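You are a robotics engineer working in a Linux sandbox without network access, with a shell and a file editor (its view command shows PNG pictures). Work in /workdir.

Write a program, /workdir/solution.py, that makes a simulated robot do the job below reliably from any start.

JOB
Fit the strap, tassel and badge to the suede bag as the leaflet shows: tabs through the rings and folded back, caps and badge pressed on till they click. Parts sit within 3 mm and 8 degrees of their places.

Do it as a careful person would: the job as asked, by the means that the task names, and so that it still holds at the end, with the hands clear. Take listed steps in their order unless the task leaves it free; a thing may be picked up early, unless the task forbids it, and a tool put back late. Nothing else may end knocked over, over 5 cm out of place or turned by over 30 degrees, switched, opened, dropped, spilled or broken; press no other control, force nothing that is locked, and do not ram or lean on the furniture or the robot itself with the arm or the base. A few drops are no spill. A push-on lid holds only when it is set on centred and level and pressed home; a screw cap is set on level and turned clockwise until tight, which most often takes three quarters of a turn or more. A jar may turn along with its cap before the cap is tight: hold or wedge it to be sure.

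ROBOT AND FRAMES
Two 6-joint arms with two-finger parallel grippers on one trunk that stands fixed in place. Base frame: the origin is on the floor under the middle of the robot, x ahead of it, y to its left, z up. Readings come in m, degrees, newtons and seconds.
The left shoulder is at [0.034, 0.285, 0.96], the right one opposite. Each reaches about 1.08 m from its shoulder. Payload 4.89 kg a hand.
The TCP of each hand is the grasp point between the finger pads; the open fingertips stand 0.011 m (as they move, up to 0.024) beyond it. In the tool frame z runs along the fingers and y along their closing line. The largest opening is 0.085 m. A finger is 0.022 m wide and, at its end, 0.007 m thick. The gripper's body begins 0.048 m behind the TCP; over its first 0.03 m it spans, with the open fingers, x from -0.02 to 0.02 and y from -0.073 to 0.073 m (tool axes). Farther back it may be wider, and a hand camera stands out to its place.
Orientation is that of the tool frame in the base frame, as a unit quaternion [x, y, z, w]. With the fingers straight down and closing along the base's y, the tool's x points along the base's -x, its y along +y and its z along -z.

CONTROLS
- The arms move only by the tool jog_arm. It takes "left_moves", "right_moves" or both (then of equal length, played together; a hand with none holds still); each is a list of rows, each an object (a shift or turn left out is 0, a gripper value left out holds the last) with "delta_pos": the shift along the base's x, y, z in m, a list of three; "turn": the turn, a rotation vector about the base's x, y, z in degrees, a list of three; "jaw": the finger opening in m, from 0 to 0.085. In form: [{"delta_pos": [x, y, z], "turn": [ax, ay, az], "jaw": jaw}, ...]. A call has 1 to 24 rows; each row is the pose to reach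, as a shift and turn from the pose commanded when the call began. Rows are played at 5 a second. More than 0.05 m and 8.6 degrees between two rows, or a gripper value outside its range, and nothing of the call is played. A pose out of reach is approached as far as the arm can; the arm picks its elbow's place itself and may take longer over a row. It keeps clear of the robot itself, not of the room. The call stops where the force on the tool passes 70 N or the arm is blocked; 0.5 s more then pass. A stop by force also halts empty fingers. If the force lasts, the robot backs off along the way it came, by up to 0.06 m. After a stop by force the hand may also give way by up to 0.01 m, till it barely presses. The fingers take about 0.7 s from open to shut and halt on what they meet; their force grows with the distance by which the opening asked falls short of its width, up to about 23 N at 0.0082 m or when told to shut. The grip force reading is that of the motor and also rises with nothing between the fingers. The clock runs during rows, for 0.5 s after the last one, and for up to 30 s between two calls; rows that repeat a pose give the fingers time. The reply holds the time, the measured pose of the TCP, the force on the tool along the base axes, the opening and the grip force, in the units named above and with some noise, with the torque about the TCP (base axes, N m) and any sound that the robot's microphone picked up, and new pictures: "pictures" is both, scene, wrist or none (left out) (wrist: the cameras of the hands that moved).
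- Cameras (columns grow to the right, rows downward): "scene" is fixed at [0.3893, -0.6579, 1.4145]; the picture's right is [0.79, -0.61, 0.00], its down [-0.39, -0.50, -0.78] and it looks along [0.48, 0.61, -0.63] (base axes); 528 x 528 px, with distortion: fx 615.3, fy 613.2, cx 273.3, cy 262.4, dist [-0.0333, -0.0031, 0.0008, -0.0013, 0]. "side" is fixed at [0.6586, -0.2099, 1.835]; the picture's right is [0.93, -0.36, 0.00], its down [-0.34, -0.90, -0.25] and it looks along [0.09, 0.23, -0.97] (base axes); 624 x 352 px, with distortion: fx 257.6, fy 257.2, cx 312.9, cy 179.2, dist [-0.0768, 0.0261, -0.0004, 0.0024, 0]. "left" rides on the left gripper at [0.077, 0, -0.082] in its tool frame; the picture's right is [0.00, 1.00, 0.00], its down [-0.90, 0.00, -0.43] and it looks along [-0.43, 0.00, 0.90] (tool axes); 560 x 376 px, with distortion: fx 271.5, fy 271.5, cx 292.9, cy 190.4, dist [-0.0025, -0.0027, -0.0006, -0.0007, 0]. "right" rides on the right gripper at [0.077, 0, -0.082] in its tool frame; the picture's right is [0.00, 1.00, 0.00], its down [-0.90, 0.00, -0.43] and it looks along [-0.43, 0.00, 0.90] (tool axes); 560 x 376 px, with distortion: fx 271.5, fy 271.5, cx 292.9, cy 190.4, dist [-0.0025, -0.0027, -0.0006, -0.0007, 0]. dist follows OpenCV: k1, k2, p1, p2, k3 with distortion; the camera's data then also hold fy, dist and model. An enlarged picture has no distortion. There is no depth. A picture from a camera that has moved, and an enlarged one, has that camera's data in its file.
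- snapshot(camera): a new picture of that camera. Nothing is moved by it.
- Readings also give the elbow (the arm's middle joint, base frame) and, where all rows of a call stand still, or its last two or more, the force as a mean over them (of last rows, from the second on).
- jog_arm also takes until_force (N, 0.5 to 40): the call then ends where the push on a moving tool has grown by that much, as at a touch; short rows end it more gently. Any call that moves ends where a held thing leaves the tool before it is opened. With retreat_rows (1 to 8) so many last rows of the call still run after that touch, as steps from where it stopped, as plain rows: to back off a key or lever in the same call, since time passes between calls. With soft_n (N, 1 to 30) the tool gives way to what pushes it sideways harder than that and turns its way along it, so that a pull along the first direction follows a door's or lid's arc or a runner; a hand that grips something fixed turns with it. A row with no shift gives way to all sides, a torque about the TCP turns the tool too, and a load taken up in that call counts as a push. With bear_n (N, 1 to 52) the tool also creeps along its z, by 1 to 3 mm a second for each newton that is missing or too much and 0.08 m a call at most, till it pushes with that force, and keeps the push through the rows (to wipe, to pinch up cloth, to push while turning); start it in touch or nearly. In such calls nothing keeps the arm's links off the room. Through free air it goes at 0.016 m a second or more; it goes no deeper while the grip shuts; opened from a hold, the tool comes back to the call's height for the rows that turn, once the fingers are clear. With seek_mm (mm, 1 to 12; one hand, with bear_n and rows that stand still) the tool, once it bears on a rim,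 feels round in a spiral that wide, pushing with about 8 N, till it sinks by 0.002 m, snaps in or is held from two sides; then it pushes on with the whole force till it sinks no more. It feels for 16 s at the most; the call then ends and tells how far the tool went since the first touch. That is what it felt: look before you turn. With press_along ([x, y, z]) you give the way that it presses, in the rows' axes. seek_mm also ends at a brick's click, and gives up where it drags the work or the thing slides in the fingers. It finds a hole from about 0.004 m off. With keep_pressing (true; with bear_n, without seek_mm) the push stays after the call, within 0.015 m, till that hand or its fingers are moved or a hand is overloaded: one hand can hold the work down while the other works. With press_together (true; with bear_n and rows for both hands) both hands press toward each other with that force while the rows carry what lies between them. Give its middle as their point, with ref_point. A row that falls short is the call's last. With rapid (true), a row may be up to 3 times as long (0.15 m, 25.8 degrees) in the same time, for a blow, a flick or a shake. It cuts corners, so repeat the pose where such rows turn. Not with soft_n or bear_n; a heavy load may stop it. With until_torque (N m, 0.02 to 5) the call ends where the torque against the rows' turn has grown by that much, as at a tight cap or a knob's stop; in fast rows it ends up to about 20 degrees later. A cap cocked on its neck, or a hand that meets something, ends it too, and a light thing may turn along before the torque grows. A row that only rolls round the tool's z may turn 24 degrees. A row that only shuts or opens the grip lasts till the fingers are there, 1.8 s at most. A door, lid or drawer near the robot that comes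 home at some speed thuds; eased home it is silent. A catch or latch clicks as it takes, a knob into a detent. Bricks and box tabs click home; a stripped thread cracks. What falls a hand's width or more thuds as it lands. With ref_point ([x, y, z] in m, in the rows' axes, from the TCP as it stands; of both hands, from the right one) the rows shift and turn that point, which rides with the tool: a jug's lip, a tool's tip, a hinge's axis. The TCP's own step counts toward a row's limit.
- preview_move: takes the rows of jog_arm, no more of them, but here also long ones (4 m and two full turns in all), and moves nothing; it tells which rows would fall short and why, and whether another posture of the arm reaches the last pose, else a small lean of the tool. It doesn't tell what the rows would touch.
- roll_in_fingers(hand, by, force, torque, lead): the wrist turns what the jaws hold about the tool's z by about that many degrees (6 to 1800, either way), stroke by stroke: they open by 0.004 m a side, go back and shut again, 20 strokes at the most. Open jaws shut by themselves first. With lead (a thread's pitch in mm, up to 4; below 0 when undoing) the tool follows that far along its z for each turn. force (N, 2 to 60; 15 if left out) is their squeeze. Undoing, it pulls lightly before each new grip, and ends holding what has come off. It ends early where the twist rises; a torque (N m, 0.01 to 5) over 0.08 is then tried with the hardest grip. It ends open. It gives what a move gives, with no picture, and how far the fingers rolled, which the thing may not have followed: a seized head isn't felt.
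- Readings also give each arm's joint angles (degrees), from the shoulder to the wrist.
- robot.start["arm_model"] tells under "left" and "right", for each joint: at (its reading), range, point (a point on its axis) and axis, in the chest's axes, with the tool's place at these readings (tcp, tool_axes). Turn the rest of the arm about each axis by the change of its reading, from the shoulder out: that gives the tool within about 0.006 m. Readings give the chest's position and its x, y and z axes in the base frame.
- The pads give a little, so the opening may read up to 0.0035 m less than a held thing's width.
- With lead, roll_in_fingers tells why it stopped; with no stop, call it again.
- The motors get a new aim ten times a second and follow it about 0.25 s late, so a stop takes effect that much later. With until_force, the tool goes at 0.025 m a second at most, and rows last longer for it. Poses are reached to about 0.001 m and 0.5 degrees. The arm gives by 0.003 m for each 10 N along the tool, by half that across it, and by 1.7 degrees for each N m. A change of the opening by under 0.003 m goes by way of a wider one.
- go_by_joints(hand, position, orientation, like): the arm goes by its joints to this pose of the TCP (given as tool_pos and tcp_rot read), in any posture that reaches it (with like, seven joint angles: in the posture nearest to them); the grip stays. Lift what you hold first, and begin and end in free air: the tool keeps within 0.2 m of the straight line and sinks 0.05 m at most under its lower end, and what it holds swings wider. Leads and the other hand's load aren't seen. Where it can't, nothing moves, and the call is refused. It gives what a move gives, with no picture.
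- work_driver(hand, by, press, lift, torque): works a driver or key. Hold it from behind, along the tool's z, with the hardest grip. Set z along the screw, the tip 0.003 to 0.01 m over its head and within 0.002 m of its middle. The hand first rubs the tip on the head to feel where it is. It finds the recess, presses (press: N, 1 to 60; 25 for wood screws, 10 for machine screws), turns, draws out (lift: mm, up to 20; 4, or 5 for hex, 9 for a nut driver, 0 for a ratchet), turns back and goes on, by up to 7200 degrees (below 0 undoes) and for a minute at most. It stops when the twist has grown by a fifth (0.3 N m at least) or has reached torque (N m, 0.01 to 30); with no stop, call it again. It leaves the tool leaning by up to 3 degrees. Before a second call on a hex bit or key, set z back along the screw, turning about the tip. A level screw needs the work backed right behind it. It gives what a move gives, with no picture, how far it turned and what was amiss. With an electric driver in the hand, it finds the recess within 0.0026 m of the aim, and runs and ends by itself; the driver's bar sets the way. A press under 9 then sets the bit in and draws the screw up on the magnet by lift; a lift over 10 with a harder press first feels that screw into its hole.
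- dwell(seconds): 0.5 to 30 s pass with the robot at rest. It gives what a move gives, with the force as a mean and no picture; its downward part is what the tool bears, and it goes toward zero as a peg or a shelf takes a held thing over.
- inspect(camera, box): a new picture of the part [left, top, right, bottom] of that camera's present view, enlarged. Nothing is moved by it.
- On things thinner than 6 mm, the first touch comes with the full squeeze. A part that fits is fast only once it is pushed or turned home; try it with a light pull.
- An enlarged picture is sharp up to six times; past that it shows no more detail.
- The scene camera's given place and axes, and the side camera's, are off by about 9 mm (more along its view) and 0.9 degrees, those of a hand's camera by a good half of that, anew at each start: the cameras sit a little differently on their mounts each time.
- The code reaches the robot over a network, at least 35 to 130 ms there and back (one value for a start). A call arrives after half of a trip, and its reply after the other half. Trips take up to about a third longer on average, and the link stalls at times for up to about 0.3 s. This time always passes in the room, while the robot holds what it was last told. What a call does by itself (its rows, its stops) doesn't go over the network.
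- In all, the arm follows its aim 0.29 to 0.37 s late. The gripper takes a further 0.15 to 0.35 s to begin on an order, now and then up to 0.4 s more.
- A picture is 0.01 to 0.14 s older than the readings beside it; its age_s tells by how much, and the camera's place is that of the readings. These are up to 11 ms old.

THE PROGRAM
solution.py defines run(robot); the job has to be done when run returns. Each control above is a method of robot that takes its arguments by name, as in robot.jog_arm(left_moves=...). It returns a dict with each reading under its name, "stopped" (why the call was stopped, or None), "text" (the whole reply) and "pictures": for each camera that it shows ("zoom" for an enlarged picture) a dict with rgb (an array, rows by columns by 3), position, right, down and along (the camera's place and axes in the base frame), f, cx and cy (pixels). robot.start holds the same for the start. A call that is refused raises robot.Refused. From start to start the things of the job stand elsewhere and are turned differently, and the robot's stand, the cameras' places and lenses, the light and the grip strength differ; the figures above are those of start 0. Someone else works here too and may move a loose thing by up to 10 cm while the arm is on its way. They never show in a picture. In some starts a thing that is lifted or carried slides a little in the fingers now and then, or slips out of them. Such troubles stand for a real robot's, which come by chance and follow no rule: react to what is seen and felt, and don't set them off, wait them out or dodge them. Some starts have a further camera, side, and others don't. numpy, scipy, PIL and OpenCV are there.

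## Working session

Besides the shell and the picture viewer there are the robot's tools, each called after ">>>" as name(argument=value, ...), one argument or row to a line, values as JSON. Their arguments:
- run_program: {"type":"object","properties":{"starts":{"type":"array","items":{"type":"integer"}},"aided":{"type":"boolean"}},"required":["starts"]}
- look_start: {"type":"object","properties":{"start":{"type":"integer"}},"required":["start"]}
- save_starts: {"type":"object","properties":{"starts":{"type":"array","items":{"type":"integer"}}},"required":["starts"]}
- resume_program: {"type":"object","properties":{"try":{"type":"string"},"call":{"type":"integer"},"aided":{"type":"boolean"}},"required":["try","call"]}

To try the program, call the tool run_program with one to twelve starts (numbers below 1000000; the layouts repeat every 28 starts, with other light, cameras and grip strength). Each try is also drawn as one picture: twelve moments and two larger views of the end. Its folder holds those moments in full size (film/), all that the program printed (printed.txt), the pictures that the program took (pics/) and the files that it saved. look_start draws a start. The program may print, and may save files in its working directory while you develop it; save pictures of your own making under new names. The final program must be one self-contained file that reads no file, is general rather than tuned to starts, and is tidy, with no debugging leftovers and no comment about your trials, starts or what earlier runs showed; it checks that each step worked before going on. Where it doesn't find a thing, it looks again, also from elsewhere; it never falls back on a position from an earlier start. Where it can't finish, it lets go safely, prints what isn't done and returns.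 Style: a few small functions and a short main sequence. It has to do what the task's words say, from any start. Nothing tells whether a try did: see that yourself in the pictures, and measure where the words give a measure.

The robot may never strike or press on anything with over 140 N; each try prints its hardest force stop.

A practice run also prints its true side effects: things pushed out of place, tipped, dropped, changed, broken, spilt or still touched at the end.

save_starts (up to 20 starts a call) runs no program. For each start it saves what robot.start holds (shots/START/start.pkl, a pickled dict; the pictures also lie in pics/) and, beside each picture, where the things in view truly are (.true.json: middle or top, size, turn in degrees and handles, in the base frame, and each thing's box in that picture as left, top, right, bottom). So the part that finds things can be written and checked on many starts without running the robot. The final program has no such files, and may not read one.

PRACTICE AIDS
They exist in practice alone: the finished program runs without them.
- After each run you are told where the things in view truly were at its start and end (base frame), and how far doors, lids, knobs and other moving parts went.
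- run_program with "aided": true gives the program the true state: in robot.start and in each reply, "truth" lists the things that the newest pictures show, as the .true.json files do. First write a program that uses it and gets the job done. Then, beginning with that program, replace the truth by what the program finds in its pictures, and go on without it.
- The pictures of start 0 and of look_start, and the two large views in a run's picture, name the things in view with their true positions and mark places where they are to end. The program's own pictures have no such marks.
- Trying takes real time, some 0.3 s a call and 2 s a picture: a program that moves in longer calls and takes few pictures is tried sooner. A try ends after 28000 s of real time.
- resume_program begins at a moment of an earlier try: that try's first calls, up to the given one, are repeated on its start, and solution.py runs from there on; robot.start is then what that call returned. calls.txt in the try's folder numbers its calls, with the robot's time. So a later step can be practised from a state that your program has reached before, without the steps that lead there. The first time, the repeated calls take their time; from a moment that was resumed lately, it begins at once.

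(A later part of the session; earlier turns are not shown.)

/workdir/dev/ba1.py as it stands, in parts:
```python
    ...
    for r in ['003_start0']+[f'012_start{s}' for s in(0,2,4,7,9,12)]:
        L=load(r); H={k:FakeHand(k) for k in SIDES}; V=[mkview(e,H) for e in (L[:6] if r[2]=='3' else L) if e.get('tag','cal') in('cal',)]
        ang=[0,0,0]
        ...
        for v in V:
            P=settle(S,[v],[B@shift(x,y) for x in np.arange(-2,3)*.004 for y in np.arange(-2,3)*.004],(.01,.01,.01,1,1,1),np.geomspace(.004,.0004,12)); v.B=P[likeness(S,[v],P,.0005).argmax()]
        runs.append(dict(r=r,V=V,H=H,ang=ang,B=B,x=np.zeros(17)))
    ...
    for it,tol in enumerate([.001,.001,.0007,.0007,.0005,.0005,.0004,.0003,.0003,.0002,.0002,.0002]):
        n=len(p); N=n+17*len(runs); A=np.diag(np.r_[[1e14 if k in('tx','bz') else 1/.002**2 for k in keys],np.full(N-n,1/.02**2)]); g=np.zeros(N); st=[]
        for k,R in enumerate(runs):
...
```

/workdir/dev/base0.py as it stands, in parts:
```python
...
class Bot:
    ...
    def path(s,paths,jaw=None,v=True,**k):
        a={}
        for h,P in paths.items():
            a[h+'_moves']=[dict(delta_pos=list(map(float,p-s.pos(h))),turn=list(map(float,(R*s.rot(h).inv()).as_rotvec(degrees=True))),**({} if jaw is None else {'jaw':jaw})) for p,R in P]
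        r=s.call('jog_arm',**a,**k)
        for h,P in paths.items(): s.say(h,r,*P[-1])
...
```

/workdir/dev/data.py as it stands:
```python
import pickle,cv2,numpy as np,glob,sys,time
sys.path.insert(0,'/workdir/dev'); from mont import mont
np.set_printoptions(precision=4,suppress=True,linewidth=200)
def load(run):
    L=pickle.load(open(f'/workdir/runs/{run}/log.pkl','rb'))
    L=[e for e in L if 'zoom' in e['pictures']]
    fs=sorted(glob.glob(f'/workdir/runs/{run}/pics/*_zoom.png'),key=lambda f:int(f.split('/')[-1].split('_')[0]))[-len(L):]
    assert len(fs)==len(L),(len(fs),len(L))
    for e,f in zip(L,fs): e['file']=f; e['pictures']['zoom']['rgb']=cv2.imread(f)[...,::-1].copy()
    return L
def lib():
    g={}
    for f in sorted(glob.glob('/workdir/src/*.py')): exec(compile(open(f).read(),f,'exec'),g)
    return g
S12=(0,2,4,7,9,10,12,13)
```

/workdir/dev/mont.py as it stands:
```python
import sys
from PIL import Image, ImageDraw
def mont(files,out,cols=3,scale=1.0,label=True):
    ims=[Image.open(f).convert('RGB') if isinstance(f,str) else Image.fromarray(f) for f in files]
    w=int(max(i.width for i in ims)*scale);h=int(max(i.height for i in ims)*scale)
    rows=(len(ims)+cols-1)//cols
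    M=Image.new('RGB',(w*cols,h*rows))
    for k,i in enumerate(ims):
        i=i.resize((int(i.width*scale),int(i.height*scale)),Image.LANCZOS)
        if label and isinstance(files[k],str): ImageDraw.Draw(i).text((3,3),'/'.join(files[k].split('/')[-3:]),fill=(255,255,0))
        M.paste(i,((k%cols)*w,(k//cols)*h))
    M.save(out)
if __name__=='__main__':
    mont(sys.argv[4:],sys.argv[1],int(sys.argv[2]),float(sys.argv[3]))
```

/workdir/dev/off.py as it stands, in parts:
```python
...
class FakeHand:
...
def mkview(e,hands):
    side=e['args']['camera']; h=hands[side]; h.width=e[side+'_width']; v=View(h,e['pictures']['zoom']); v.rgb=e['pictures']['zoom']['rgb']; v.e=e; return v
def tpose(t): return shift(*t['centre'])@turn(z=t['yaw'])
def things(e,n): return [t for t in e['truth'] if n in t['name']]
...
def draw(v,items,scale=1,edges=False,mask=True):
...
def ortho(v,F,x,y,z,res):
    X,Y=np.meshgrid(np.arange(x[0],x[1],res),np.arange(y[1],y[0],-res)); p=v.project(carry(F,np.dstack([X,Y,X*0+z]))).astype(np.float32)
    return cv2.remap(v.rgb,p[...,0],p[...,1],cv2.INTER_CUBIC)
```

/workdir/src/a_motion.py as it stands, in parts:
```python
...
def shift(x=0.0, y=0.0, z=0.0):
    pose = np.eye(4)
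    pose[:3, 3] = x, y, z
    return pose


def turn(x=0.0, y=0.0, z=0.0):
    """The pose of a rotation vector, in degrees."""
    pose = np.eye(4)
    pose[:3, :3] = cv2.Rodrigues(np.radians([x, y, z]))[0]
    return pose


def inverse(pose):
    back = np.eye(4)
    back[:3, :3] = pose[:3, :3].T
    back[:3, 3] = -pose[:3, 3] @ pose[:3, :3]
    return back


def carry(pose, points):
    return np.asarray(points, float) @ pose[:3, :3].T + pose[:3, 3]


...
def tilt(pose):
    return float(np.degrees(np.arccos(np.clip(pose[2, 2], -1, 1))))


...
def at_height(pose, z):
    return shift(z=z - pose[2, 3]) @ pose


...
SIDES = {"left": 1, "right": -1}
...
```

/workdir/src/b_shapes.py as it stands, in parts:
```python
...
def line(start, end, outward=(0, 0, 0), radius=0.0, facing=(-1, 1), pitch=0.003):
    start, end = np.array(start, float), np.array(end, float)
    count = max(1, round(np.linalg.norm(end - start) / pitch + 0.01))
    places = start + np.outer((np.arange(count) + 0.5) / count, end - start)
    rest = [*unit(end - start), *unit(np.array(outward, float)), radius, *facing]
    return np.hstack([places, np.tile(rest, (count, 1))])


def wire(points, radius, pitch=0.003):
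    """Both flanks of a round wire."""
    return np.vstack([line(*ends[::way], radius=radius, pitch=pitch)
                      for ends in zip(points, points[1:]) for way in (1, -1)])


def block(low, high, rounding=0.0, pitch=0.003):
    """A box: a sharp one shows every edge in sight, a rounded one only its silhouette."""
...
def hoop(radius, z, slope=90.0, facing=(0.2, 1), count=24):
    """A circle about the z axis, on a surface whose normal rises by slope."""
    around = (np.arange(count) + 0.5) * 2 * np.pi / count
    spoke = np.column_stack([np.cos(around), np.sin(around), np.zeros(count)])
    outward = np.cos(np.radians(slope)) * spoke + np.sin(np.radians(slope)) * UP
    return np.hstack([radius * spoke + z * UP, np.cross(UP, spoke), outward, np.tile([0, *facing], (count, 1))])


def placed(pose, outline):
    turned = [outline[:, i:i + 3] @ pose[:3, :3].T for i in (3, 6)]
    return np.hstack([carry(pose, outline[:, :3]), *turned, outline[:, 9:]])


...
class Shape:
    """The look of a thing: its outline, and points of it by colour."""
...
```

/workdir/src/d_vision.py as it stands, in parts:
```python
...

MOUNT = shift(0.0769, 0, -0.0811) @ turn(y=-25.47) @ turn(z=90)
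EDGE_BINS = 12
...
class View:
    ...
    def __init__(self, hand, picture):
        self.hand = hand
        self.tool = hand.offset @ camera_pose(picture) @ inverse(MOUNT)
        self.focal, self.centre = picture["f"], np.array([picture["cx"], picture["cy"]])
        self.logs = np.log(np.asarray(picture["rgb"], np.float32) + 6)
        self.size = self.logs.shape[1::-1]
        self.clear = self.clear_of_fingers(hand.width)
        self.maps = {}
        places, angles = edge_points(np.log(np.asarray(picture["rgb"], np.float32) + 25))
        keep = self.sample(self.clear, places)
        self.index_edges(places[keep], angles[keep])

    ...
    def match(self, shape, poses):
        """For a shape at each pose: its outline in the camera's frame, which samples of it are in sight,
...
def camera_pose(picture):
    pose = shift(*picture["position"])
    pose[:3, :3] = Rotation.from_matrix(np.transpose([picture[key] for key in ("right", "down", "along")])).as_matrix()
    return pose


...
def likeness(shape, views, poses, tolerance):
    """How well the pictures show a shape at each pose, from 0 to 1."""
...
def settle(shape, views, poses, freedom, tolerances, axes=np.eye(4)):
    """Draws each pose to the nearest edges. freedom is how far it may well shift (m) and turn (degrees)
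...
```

```bash
cd /workdir && cat > /tmp/t.py <<'E'
import sys; sys.path.insert(0,'dev')
from off import *
for s in (0,7):
    L=load(f'012_start{s}'); H={k:FakeHand(k) for k in SIDES}
    for side in SIDES:
        V=[mkview(e,H) for e in L if e['tag'] in('survey1','tile') and e['args']['camera']==side]; a=V[0]
        for b in V[1:]:
            k=b.focal/a.focal; X,Y=np.meshgrid(np.arange(b.size[0],dtype=np.float32),np.arange(b.size[1],dtype=np.float32))
            w=cv2.remap(a.logs.mean(2),np.float32((X-b.centre[0])/k+a.centre[0]),np.float32((Y-b.centre[1])/k+a.centre[1]),cv2.INTER_CUBIC,borderMode=cv2.BORDER_REPLICATE)
            M=np.eye(2,3,dtype=np.float32); _,M=cv2.findTransformECC(w,b.logs.mean(2),M,cv2.MOTION_TRANSLATION)
            print(s,side,b.size,b.focal,b.centre,M[:,2],((a.tool-b.tool)[:3,3]*1000).round(1))
E
python /tmp/t.py
```

```text
0 left (560, 375) 388.9 [426.3 274.8] [0.3052 0.3336] [0.  0.2 0. ]
0 left (560, 375) 388.4 [134.  274.8] [-0.0355  0.1055] [0.  0.1 0. ]
0 right (560, 375) 388.9 [426.3 274.8] [0.3314 0.304 ] [ 0.1  0.1 -0. ]
0 right (560, 375) 388.4 [134.  274.8] [-0.1581  0.3319] [ 0.1  0.1 -0. ]
7 left (560, 375) 388.9 [426.3 274.8] [0.2626 0.2294] [0. 0. 0.]
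7 left (560, 375) 388.4 [134.  274.8] [-0.3214 -0.0128] [0. 0. 0.]
7 right (560, 375) 388.9 [426.3 274.8] [0.2362 0.1756] [ 0. -0. -0.]
7 right (560, 375) 388.4 [134.  274.8] [-0.1092  0.3204] [ 0. -0. -0.]
```

```bash
cd /workdir && python - <<'E'
s=open('src/d_vision.py').read()
s=s.replace("shift(0.0769, 0, -0.0811)","shift(0.077, 0, -0.082)").replace('np.array([picture["cx"], picture["cy"]])','np.array([picture["cx"], picture["cy"]]) - 0.5')
open('src/d_vision.py','w').write(s)
s=open('dev/off.py').read()
s+='''def hands(run,cal=True):
    H={k:FakeHand(k) for k in SIDES}; L=[e for e in pickle.load(open(f'/workdir/runs/{run}/log.pkl','rb')) if 'zoom' in e['pictures']]
    for k,h in H.items():
        d=[e[k+'_tool_pos']-(camera_pose(e['pictures']['zoom'])@inverse(MOUNT))[:3,3] for e in L if e['args']['camera']==k]
        if d: h.offset=shift(*np.median(d,0))
        if cal: h.mount=pickle.load(open('/workdir/dev/cal.pkl','rb'))[run][k]
    return H
'''
open('dev/off.py','w').write(s)
s=open('dev/ba1.py').read()
s=s.replace("H={k:FakeHand(k) for k in SIDES}","H=hands(r,False)").replace("k in('tx','bz')","k in('tx','bz','cx','cy','k1')").replace("in('cal',)","in('cal','survey1')")
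s=s.replace("for x in np.arange(-2,3)*.004 for y in np.arange(-2,3)*.004","for x in np.arange(-3,4)*.004 for y in np.arange(-3,4)*.004")
open('dev/ba1.py','w').write(s)
E
python dev/ba1.py; cat > /tmp/t.py <<'E'
import sys; sys.path.insert(0,'dev')
from off import *
ims=[]
def gr(o,x0,y1,res,st=10):
    for x in range(-200,201,st): cv2.line(o,(int((x/1000-x0)/res),0),(int((x/1000-x0)/res),9999),(255,255,255) if x==0 else (0,90,255),1)
    for y in range(-200,201,st): cv2.line(o,(0,int((y1-y/1000)/res)),(9999,int((y1-y/1000)/res)),(255,255,255) if y==0 else (0,90,255),1)
    return o
for s,n,z,i in((2,'ring',0,0),(4,'tassel',0,0),(4,'badge',0.003,0)):
    r=f'012_start{s}'; L=load(r); H=hands(r); e=[e for e in L if n in e['tag'][0]][i]; t=min(things(e,n),key=lambda t:np.linalg.norm(np.subtract(t['centre'],e['tag'][1])))
    ims.append(gr(ortho(mkview(e,H),tpose(t),(-.03,.03),(-.05,.05),z,.0002),-.03,.05,.0002))
e=[e for e in L if e['tag']=='tile'][0]; t=things([e for e in L if things(e,'board')][0],'board')[0]; print(t)
ims.append(gr(ortho(mkview(e,H),at_height(tpose(t),0),(-.125,.125),(-.125,.125),.758,.0005),-.125,.125,.0005,20))
mont([np.hstack([i[:500] for i in ims])],'v/a.png',1,1)
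E
python /tmp/t.py
```

```text
[0.14 0.15 0.19 0.15 0.16 0.16 0.15]
{'z0': 796.3, 'bw': 12.3, 'by0': 19.4, 'by1': 62.47, 'by2': 66.5, 'bz': 801.5, 'tx': 90.0, 'tw': 12.19, 'tt': 1.33, 'tl': 56.38, 'my': 29.09, 'ml': 37.22, 'mb0': 41.57, 'mb1': 66.08, 'h1': 21.9, 'h2': 44.02, 'mh': 24.84, 'hr': 3.22, 's1': 54.06, 's2': 32.1, 'ms': 52.97, 'sr': 1.65, 'px': 74.87, 'py': -36.84, 'pa': 16.12, 'pb': 6.11, 'pz': 799.5, 'y0': -64.66, 'y1': -90.06, 'sx0': 119.86, 'sx1': 117.71, 'sz': 796.63, 'pr': 1.55, 'qz': 792.09, 'qt': 103.17, 'qb': -109.28, 'qx0': 139.73, 'qx1': 152.02, 'fx': -0.01, 'fy': -0.14, 'cx': -0.0, 'cy': -0.0, 'k1': 0.0, 'dz': -0.14}
003_start0 [-0.1  0.  -2.6 -3.1  1.7  6.3 -1.8 -0.8 -0.9  0.   0.   0.   0.   0.   0. ]
012_start0 [-0.3  0.2 -3.  -3.   1.6  5.9 -2.4 -1.1 -2.1  0.3 -1.3 -6.4 -6.9 -0.2 12.2]
012_start2 [ -0.1   0.3   4.8  -1.6  -1.7  -5.9  -6.6  -7.2 -10.   -2.9  -0.4  11.6  -1.2   0.8   0.6]
012_start4 [-0.4 -0.1 -3.5 -0.4  0.5 -2.  -9.4 -0.4  4.1 -0.1  3.5 -3.4 -2.3 -5.3 -1.2]
012_start7 [  0.1   0.4   2.9   5.2   0.6  -6.1  -2.4   6.2   2.5   3.4   0.9   0.1  -7.1   8.5 -11.4]
012_start9 [ 0.3  0.4 -0.9  1.6 -8.  -6.6 -2.8 -7.3  7.  -0.9  0.9 -2.7 -1.9  7.3 -0.2]
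012_start12 [-0.3  0.7 -4.7 -2.6 -3.3  9.3 -4.9 -6.9 13.2 -2.4  2.   2.8  3.2  0.5 -1.2]
{'name': 'rivet board', 'centre': [0.794, -0.268, 0.749], 'size': [0.2, 0.24, 0.018], 'yaw': -91.0, 'tilt': 0, 'foot_top_z': [0.74, 0.758]}
```

View /workdir/v/a.png

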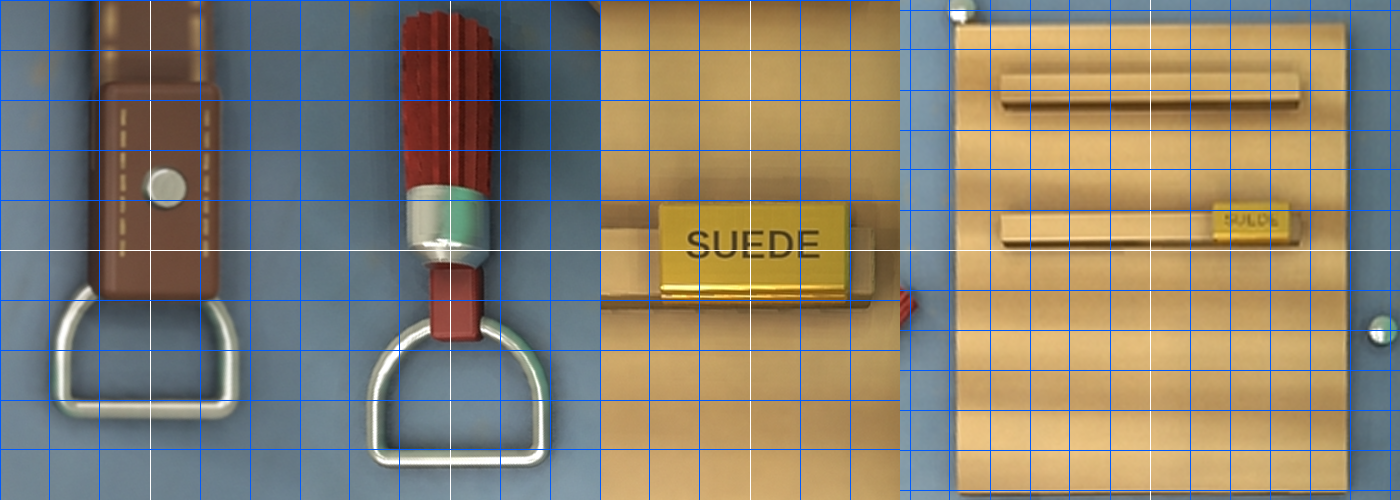

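```bash
cd /workdir && cat > dev/ba2.py <<'E'
from off import *
def vec(x): return shift(*x[:3])@turn(*np.degrees(x[3:6]))
def dring(p,upto):
    arc=[(p['hw']*np.cos(a),p['yc']+p['ry']*np.sin(a),0) for a in np.radians(np.arange(0,upto+1,10))]
    side=np.array([(p['hw'],p['bar']+.002,0)]+arc)
    return [wire([(-.0151,p['bar'],0),(.0151,p['bar'],0)],p['r']),wire(side,p['r']),wire(side*(-1,1,1),p['r'])]
def ring(p): return Shape(*dring(p,40),block((-p['lw'],p['l0'],-p['lt']),(p['lw'],p['l1'],p['lt']),p['lr']),placed(shift(y=p['vy']),hoop(p['vr'],p['vz'],count=12)))
def tassel(p): return Shape(*dring(p,70),wire([(0,-.015,0),(0,-.005,0)],p['pr']),wire([(0,.002,0),(0,.011,0)],p['cr']),
    *[wire([(0,y,0),(0,y+.009,0)],p[k]) for y,k in((.013,'r1'),(.022,'r2'),(.031,'r3'))],placed(turn(x=-90),np.vstack([hoop(p['cr'],p['cy'],0),hoop(p['r3'],p['ey'],0)])))
def badge(p): return Shape(block((-p['a'],-p['b'],-p['c']),(p['a'],p['b'],p['c']),p['r']))
def board(p): return Shape(block((-p['a'],-p['b'],-.009),(p['a'],p['b'],p['c']),.0005,.008),*[block((-p['ra'],p[k]-p['rb'],p['c']),(p['ra'],p[k]+p['rb'],p['rc']),0,.008) for k in('y1','y2')])
def cap(p): return Shape(hoop(p['r'],p['z0'],-45,(-.71,1),36),hoop(p['r1'],p['z1'],20,(-.35,.35),36),hoop(p['r2'],p['z2'],50,(-.17,.17),36),hoop(p['r3'],p['z3'],70,(-.17,.17),24),wire([(0,0,-.004),(0,0,.001)],p['r'],.001))
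M=dict(ring=(ring,dict(bar=-32,hw=17,yc=-20.5,ry=16,r=1.75,lw=12,l0=-9,l1=33,lt=5,lr=2,vy=12,vr=3.5,vz=6.5),'bar'),
 tassel=(tassel,dict(bar=-42,hw=17,yc=-30.5,ry=16,r=1.75,pr=4.7,cr=8,r1=8.3,r2=8.7,r3=9,cy=12,ey=43.5),'bar'),
 badge=(badge,dict(a=19,b=9,c=3.4,r=1),''),board=(board,dict(a=100,b=120,c=0,ra=75,rb=7,y1=11,y2=81,rc=9),''),
 cap=(cap,dict(r=7,z0=-5,r1=6.9,z1=2.2,r2=5.8,z2=3.5,r3=3.5,z3=4.6),'z0'))
def mode(t,name):
    T=tpose(t)
    if t['tilt']<3: return [T]
    return [shift(*t['centre'])@turn(z=a)@turn(x=t['tilt'])@turn(z=b) for a in range(0,360,30) for b in (range(0,360,15) if name!='cap' else [0])]
for name in sys.argv[1:]:
    f,P0,fix=M[name]; keys=list(P0); p=np.array([P0[k]/1000 for k in keys]); mk=lambda p: f(dict(zip(keys,p))); I=[]
    for s in (0,2,4,7,9,12):
        r=f'012_start{s}'; L=load(r); H=hands(r); G={}
        for e in L:
            if name=='board':
                if e['tag']=='tile' and e['args']['camera']=='right' or 'badge' in e['tag'][0] or 'tassel' in e['tag'][0]: G.setdefault(tuple(things([e for e in L if things(e,'board')][0],'board')[0]['centre']),[]).append(e)
            elif name in e['tag'][0]: G.setdefault(tuple(e['tag'][1]),[]).append(e)
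        for c,es in G.items():
            t=min([t for e in es for t in things(e,name)],key=lambda t:np.linalg.norm(np.subtract(t['centre'],c))); V=[mkview(e,H) for e in es]; S=mk(p)
            fr=(.002,.002,.002,5,5,5) if name!='cap' or t['tilt'] else (.002,.002,.0002,0,0,0)
            P=settle(S,V,mode(t,name),fr,np.geomspace(.002,.0002,12)); I.append(dict(V=V,P=P[likeness(S,V,P,.0003).argmax()],t=t,flat=t['tilt']==0 and name in('cap','badge','board')))
    n=len(p); N=n+6*len(I)
    for tol in [.0005]*3+[.0003]*3+[.00015]*5:
        A=np.diag(np.r_[[1e14 if k==fix else 1/.001**2 for k in keys],np.concatenate([[1e5,1e5,1e5 if name!='cap' else 1e14,1e12,1e12,10] if i['flat'] else [1e5]*3+[10]*3 for i in I])]); g=np.zeros(N); S=mk(p); Sd=[]
        for i in range(n): Sd.append(next((d,s) for d in(1e-5,-1e-5) for s in [mk(p+d*np.eye(n)[i])] if len(s.place)==len(S.place)))
        for k,o in enumerate(I):
            for v in o['V']:
                _,sh,pl,miss=v.match(S,o['P'][None]); w=sh[0]*(tol/(tol**2+miss[0]**2))**2
                def res(S,P): Lc=inverse(v.pose)@P; return np.sum(carry(Lc,S.rim(inverse(Lc)[None,:3,3])[0][0])*pl[0],1)
                r0=res(S,o['P']); J=np.zeros((len(r0),N))
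                for i,(d,s) in enumerate(Sd): J[:,i]=(res(s,o['P'])-r0)/d
                for i in range(6): J[:,n+6*k+i]=(res(S,o['P']@vec(1e-5*np.eye(6)[i]))-r0)/1e-5
                J[np.abs(J)>5]=0; A+=J.T@(J*w[:,None]); g-=J.T@(w*r0)
        d=np.linalg.solve(A,g); p+=d[:n]
        for k,o in enumerate(I): o['P']=o['P']@vec(d[n+6*k:n+6*k+6])
    S=mk(p); print(name,{k:round(float(v)*1000,2) for k,v in zip(keys,p)})
    D=np.array([np.r_[(o['t']['centre']-o['P'][:3,3])@o['P'][:3,:3]*1000,likeness(S,o['V'],o['P'],.0003)] for o in I]); print(' truth-fit',np.median(D,0).round(2),D.std(0).round(2),D[:,3].round(2))
    print(' z',[round(float(o['P'][2,3])*1000,1) for o in I],[(round(tilt(o['P'])),o['t']['tilt']) for o in I if o['t']['tilt']])
    if name=='cap': mont([draw(v,[(S,o['P'])],1.5)[130:430,330:680] for o in I if o['t']['tilt'] for v in o['V']]+[draw(o['V'][0],[(S,o['P'])],1.5)[130:430,330:680] for o in I if not o['t']['tilt']][:5],'v/a.png',5,.9)
E
time python dev/ba2.py ring tassel badge board cap
```

```text
ring {'bar': -32.0, 'hw': 16.86, 'yc': -20.76, 'ry': 17.11, 'r': 1.58, 'lw': 11.8, 'l0': -8.82, 'l1': 32.99, 'lt': 4.8, 'lr': 1.97, 'vy': 12.86, 'vr': 3.6, 'vz': 6.64}
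 truth-fit [ 0.1   0.01 -0.3   0.64] [0.46 0.42 0.62 0.08] [0.68 0.63 0.68 0.57 0.68 0.4  0.59 0.67 0.48 0.63 0.64 0.64]
 z [745.2, 743.9, 745.0, 745.7, 743.8, 754.4, 745.5, 745.3, 745.8, 745.9, 745.2, 745.5] [(98, 98), (177, 180)]
tassel {'bar': -42.0, 'hw': 16.82, 'yc': -30.82, 'ry': 16.33, 'r': 1.66, 'pr': 4.85, 'cr': 7.87, 'r1': 8.21, 'r2': 8.45, 'r3': 8.41, 'cy': 10.98, 'ey': 43.15}
 truth-fit [ 0.38 -0.14  0.71  0.59] [0.19 0.33 1.06 0.04] [0.61 0.58 0.57 0.5  0.61 0.64]
 z [749.7, 756.2, 746.2, 746.3, 756.2, 750.5] [(9, 9), (4, 8)]
badge {'a': 18.93, 'b': 9.05, 'c': 3.92, 'r': 1.88}
 truth-fit [-0.    0.02 -0.6   0.83] [0.33 0.33 0.32 0.07] [0.84 0.82 0.88 0.82 0.71 0.93]
 z [761.4, 761.4, 761.7, 762.3, 761.9, 761.6] []
board {'a': 99.9, 'b': 119.5, 'c': -1.03, 'ra': 74.83, 'rb': 6.86, 'y1': 11.3, 'y2': 81.57, 'rc': 7.48}
 truth-fit [ 0.17 -0.35 -1.26  0.64] [0.44 0.75 1.17 0.06] [0.65 0.63 0.69 0.69 0.52 0.63]
 z [750.0, 750.5, 748.9, 748.2, 751.0, 751.6] []
cap {'r': 6.97, 'z0': -5.0, 'r1': 7.0, 'z1': 2.01, 'r2': 5.44, 'z2': 3.58, 'r3': 2.48, 'z3': 5.07}
 truth-fit [-0.04 -0.03 -0.01  0.93] [0.31 0.31 0.18 0.11] [0.94 0.92 0.85 0.47 0.8  0.95 0.77 0.96 0.86 0.95 0.94 0.76 0.96 0.95 0.97 0.96 0.95 0.96 0.95 0.92 0.96 0.9  0.88 0.92 0.93 0.93 0.65 0.96 0.96 0.93]
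 z [754.0, 745.0, 747.4, 745.0, 746.7, 745.0, 754.0, 745.0, 754.4, 754.0, 745.0, 745.0, 745.0, 745.0, 745.0, 745.0, 745.0, 745.0, 745.0, 754.0, 754.1, 754.0, 745.0, 745.0, 745.0, 747.7, 754.0, 754.0, 754.0, 745.4] [(86, 85), (85, 87), (180, 180), (83, 85), (179, 180)]
real	0m17.109s
user	0m18.292s
sys	0m0.578s
```

View /workdir/v/a.png

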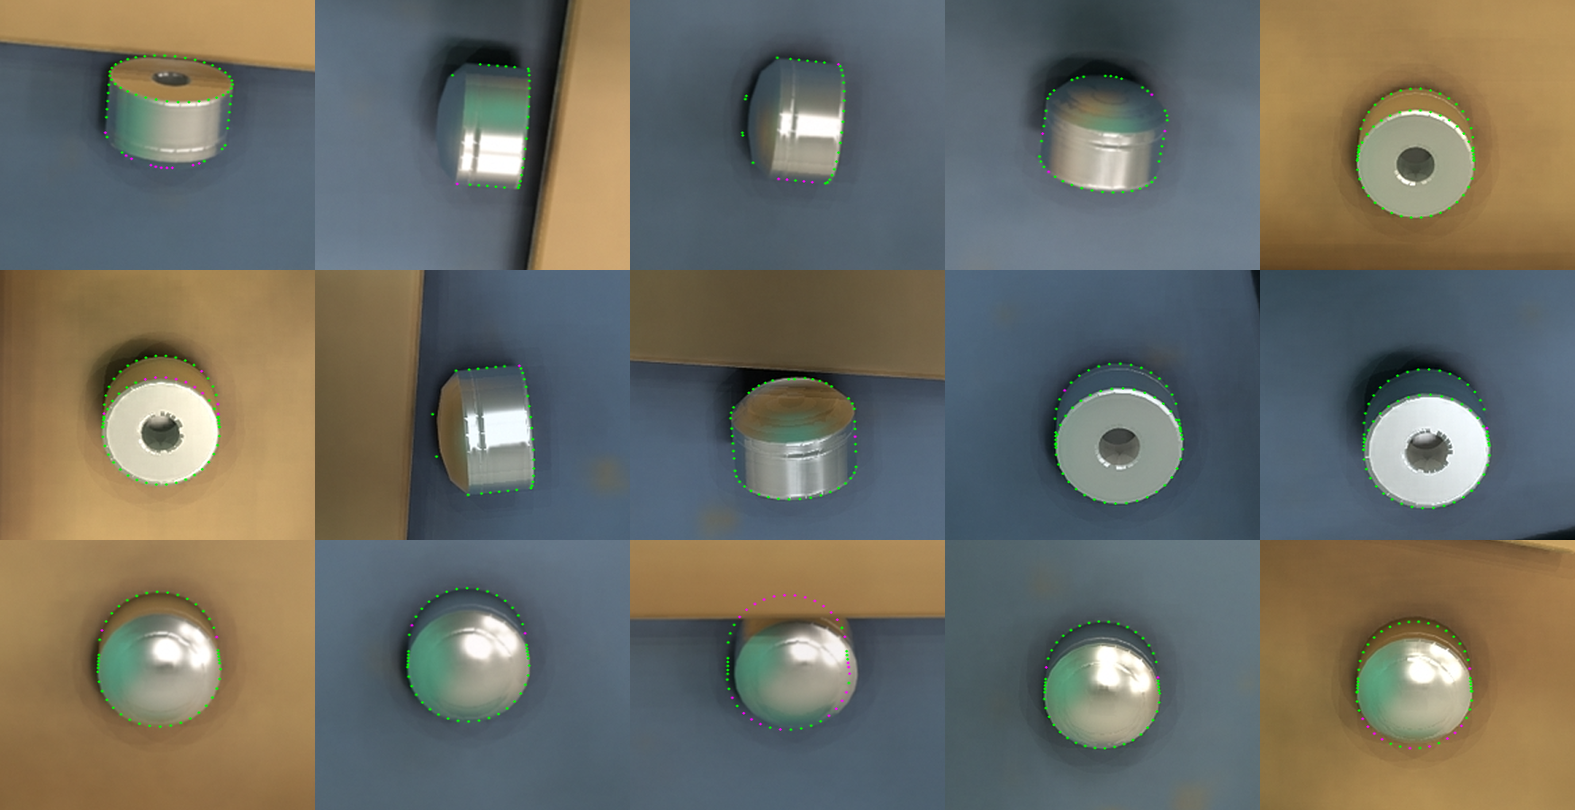

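```bash
cd /workdir && ls runs/012_start7/film | head -20; python dev/mont.py v/b.png 3 1.0 runs/012_start7/pics/*_scene.png runs/012_start4/pics/02*_scene.png runs/012_start2/pics/02*_scene.png runs/012_start12/pics/02*_scene.png runs/012_start10/pics/000_scene.png
```

```text
00_0s.png
01_12s.png
02_18s.png
03_24s.png
04_34s.png
05_43s.png
06_56s.png
07_62s.png
08_74s.png
09_88s.png
10_95s.png
11_101s.png
```

```bash
cd /workdir && ls runs/007_start13/film runs/010_start5/film | tr '\n' ' '; python dev/mont.py v/b.png 4 0.75 runs/012_start13/film/0[1-6]*.png runs/012_start13/film/0[89]*.png
```

```text
runs/007_start13/film: 00_0s.png 01_14s.png 02_20s.png 03_31s.png 04_37s.png 05_51s.png 06_57s.png 07_70s.png 08_75s.png 09_93s.png 10_99s.png 11_108s.png  runs/010_start5/film: 00_0s.png 01_7s.png 02_20s.png 03_25s.png 04_30s.png 05_37s.png 06_49s.png 07_54s.png 08_60s.png 09_66s.png 10_78s.png 11_79s.png 
```

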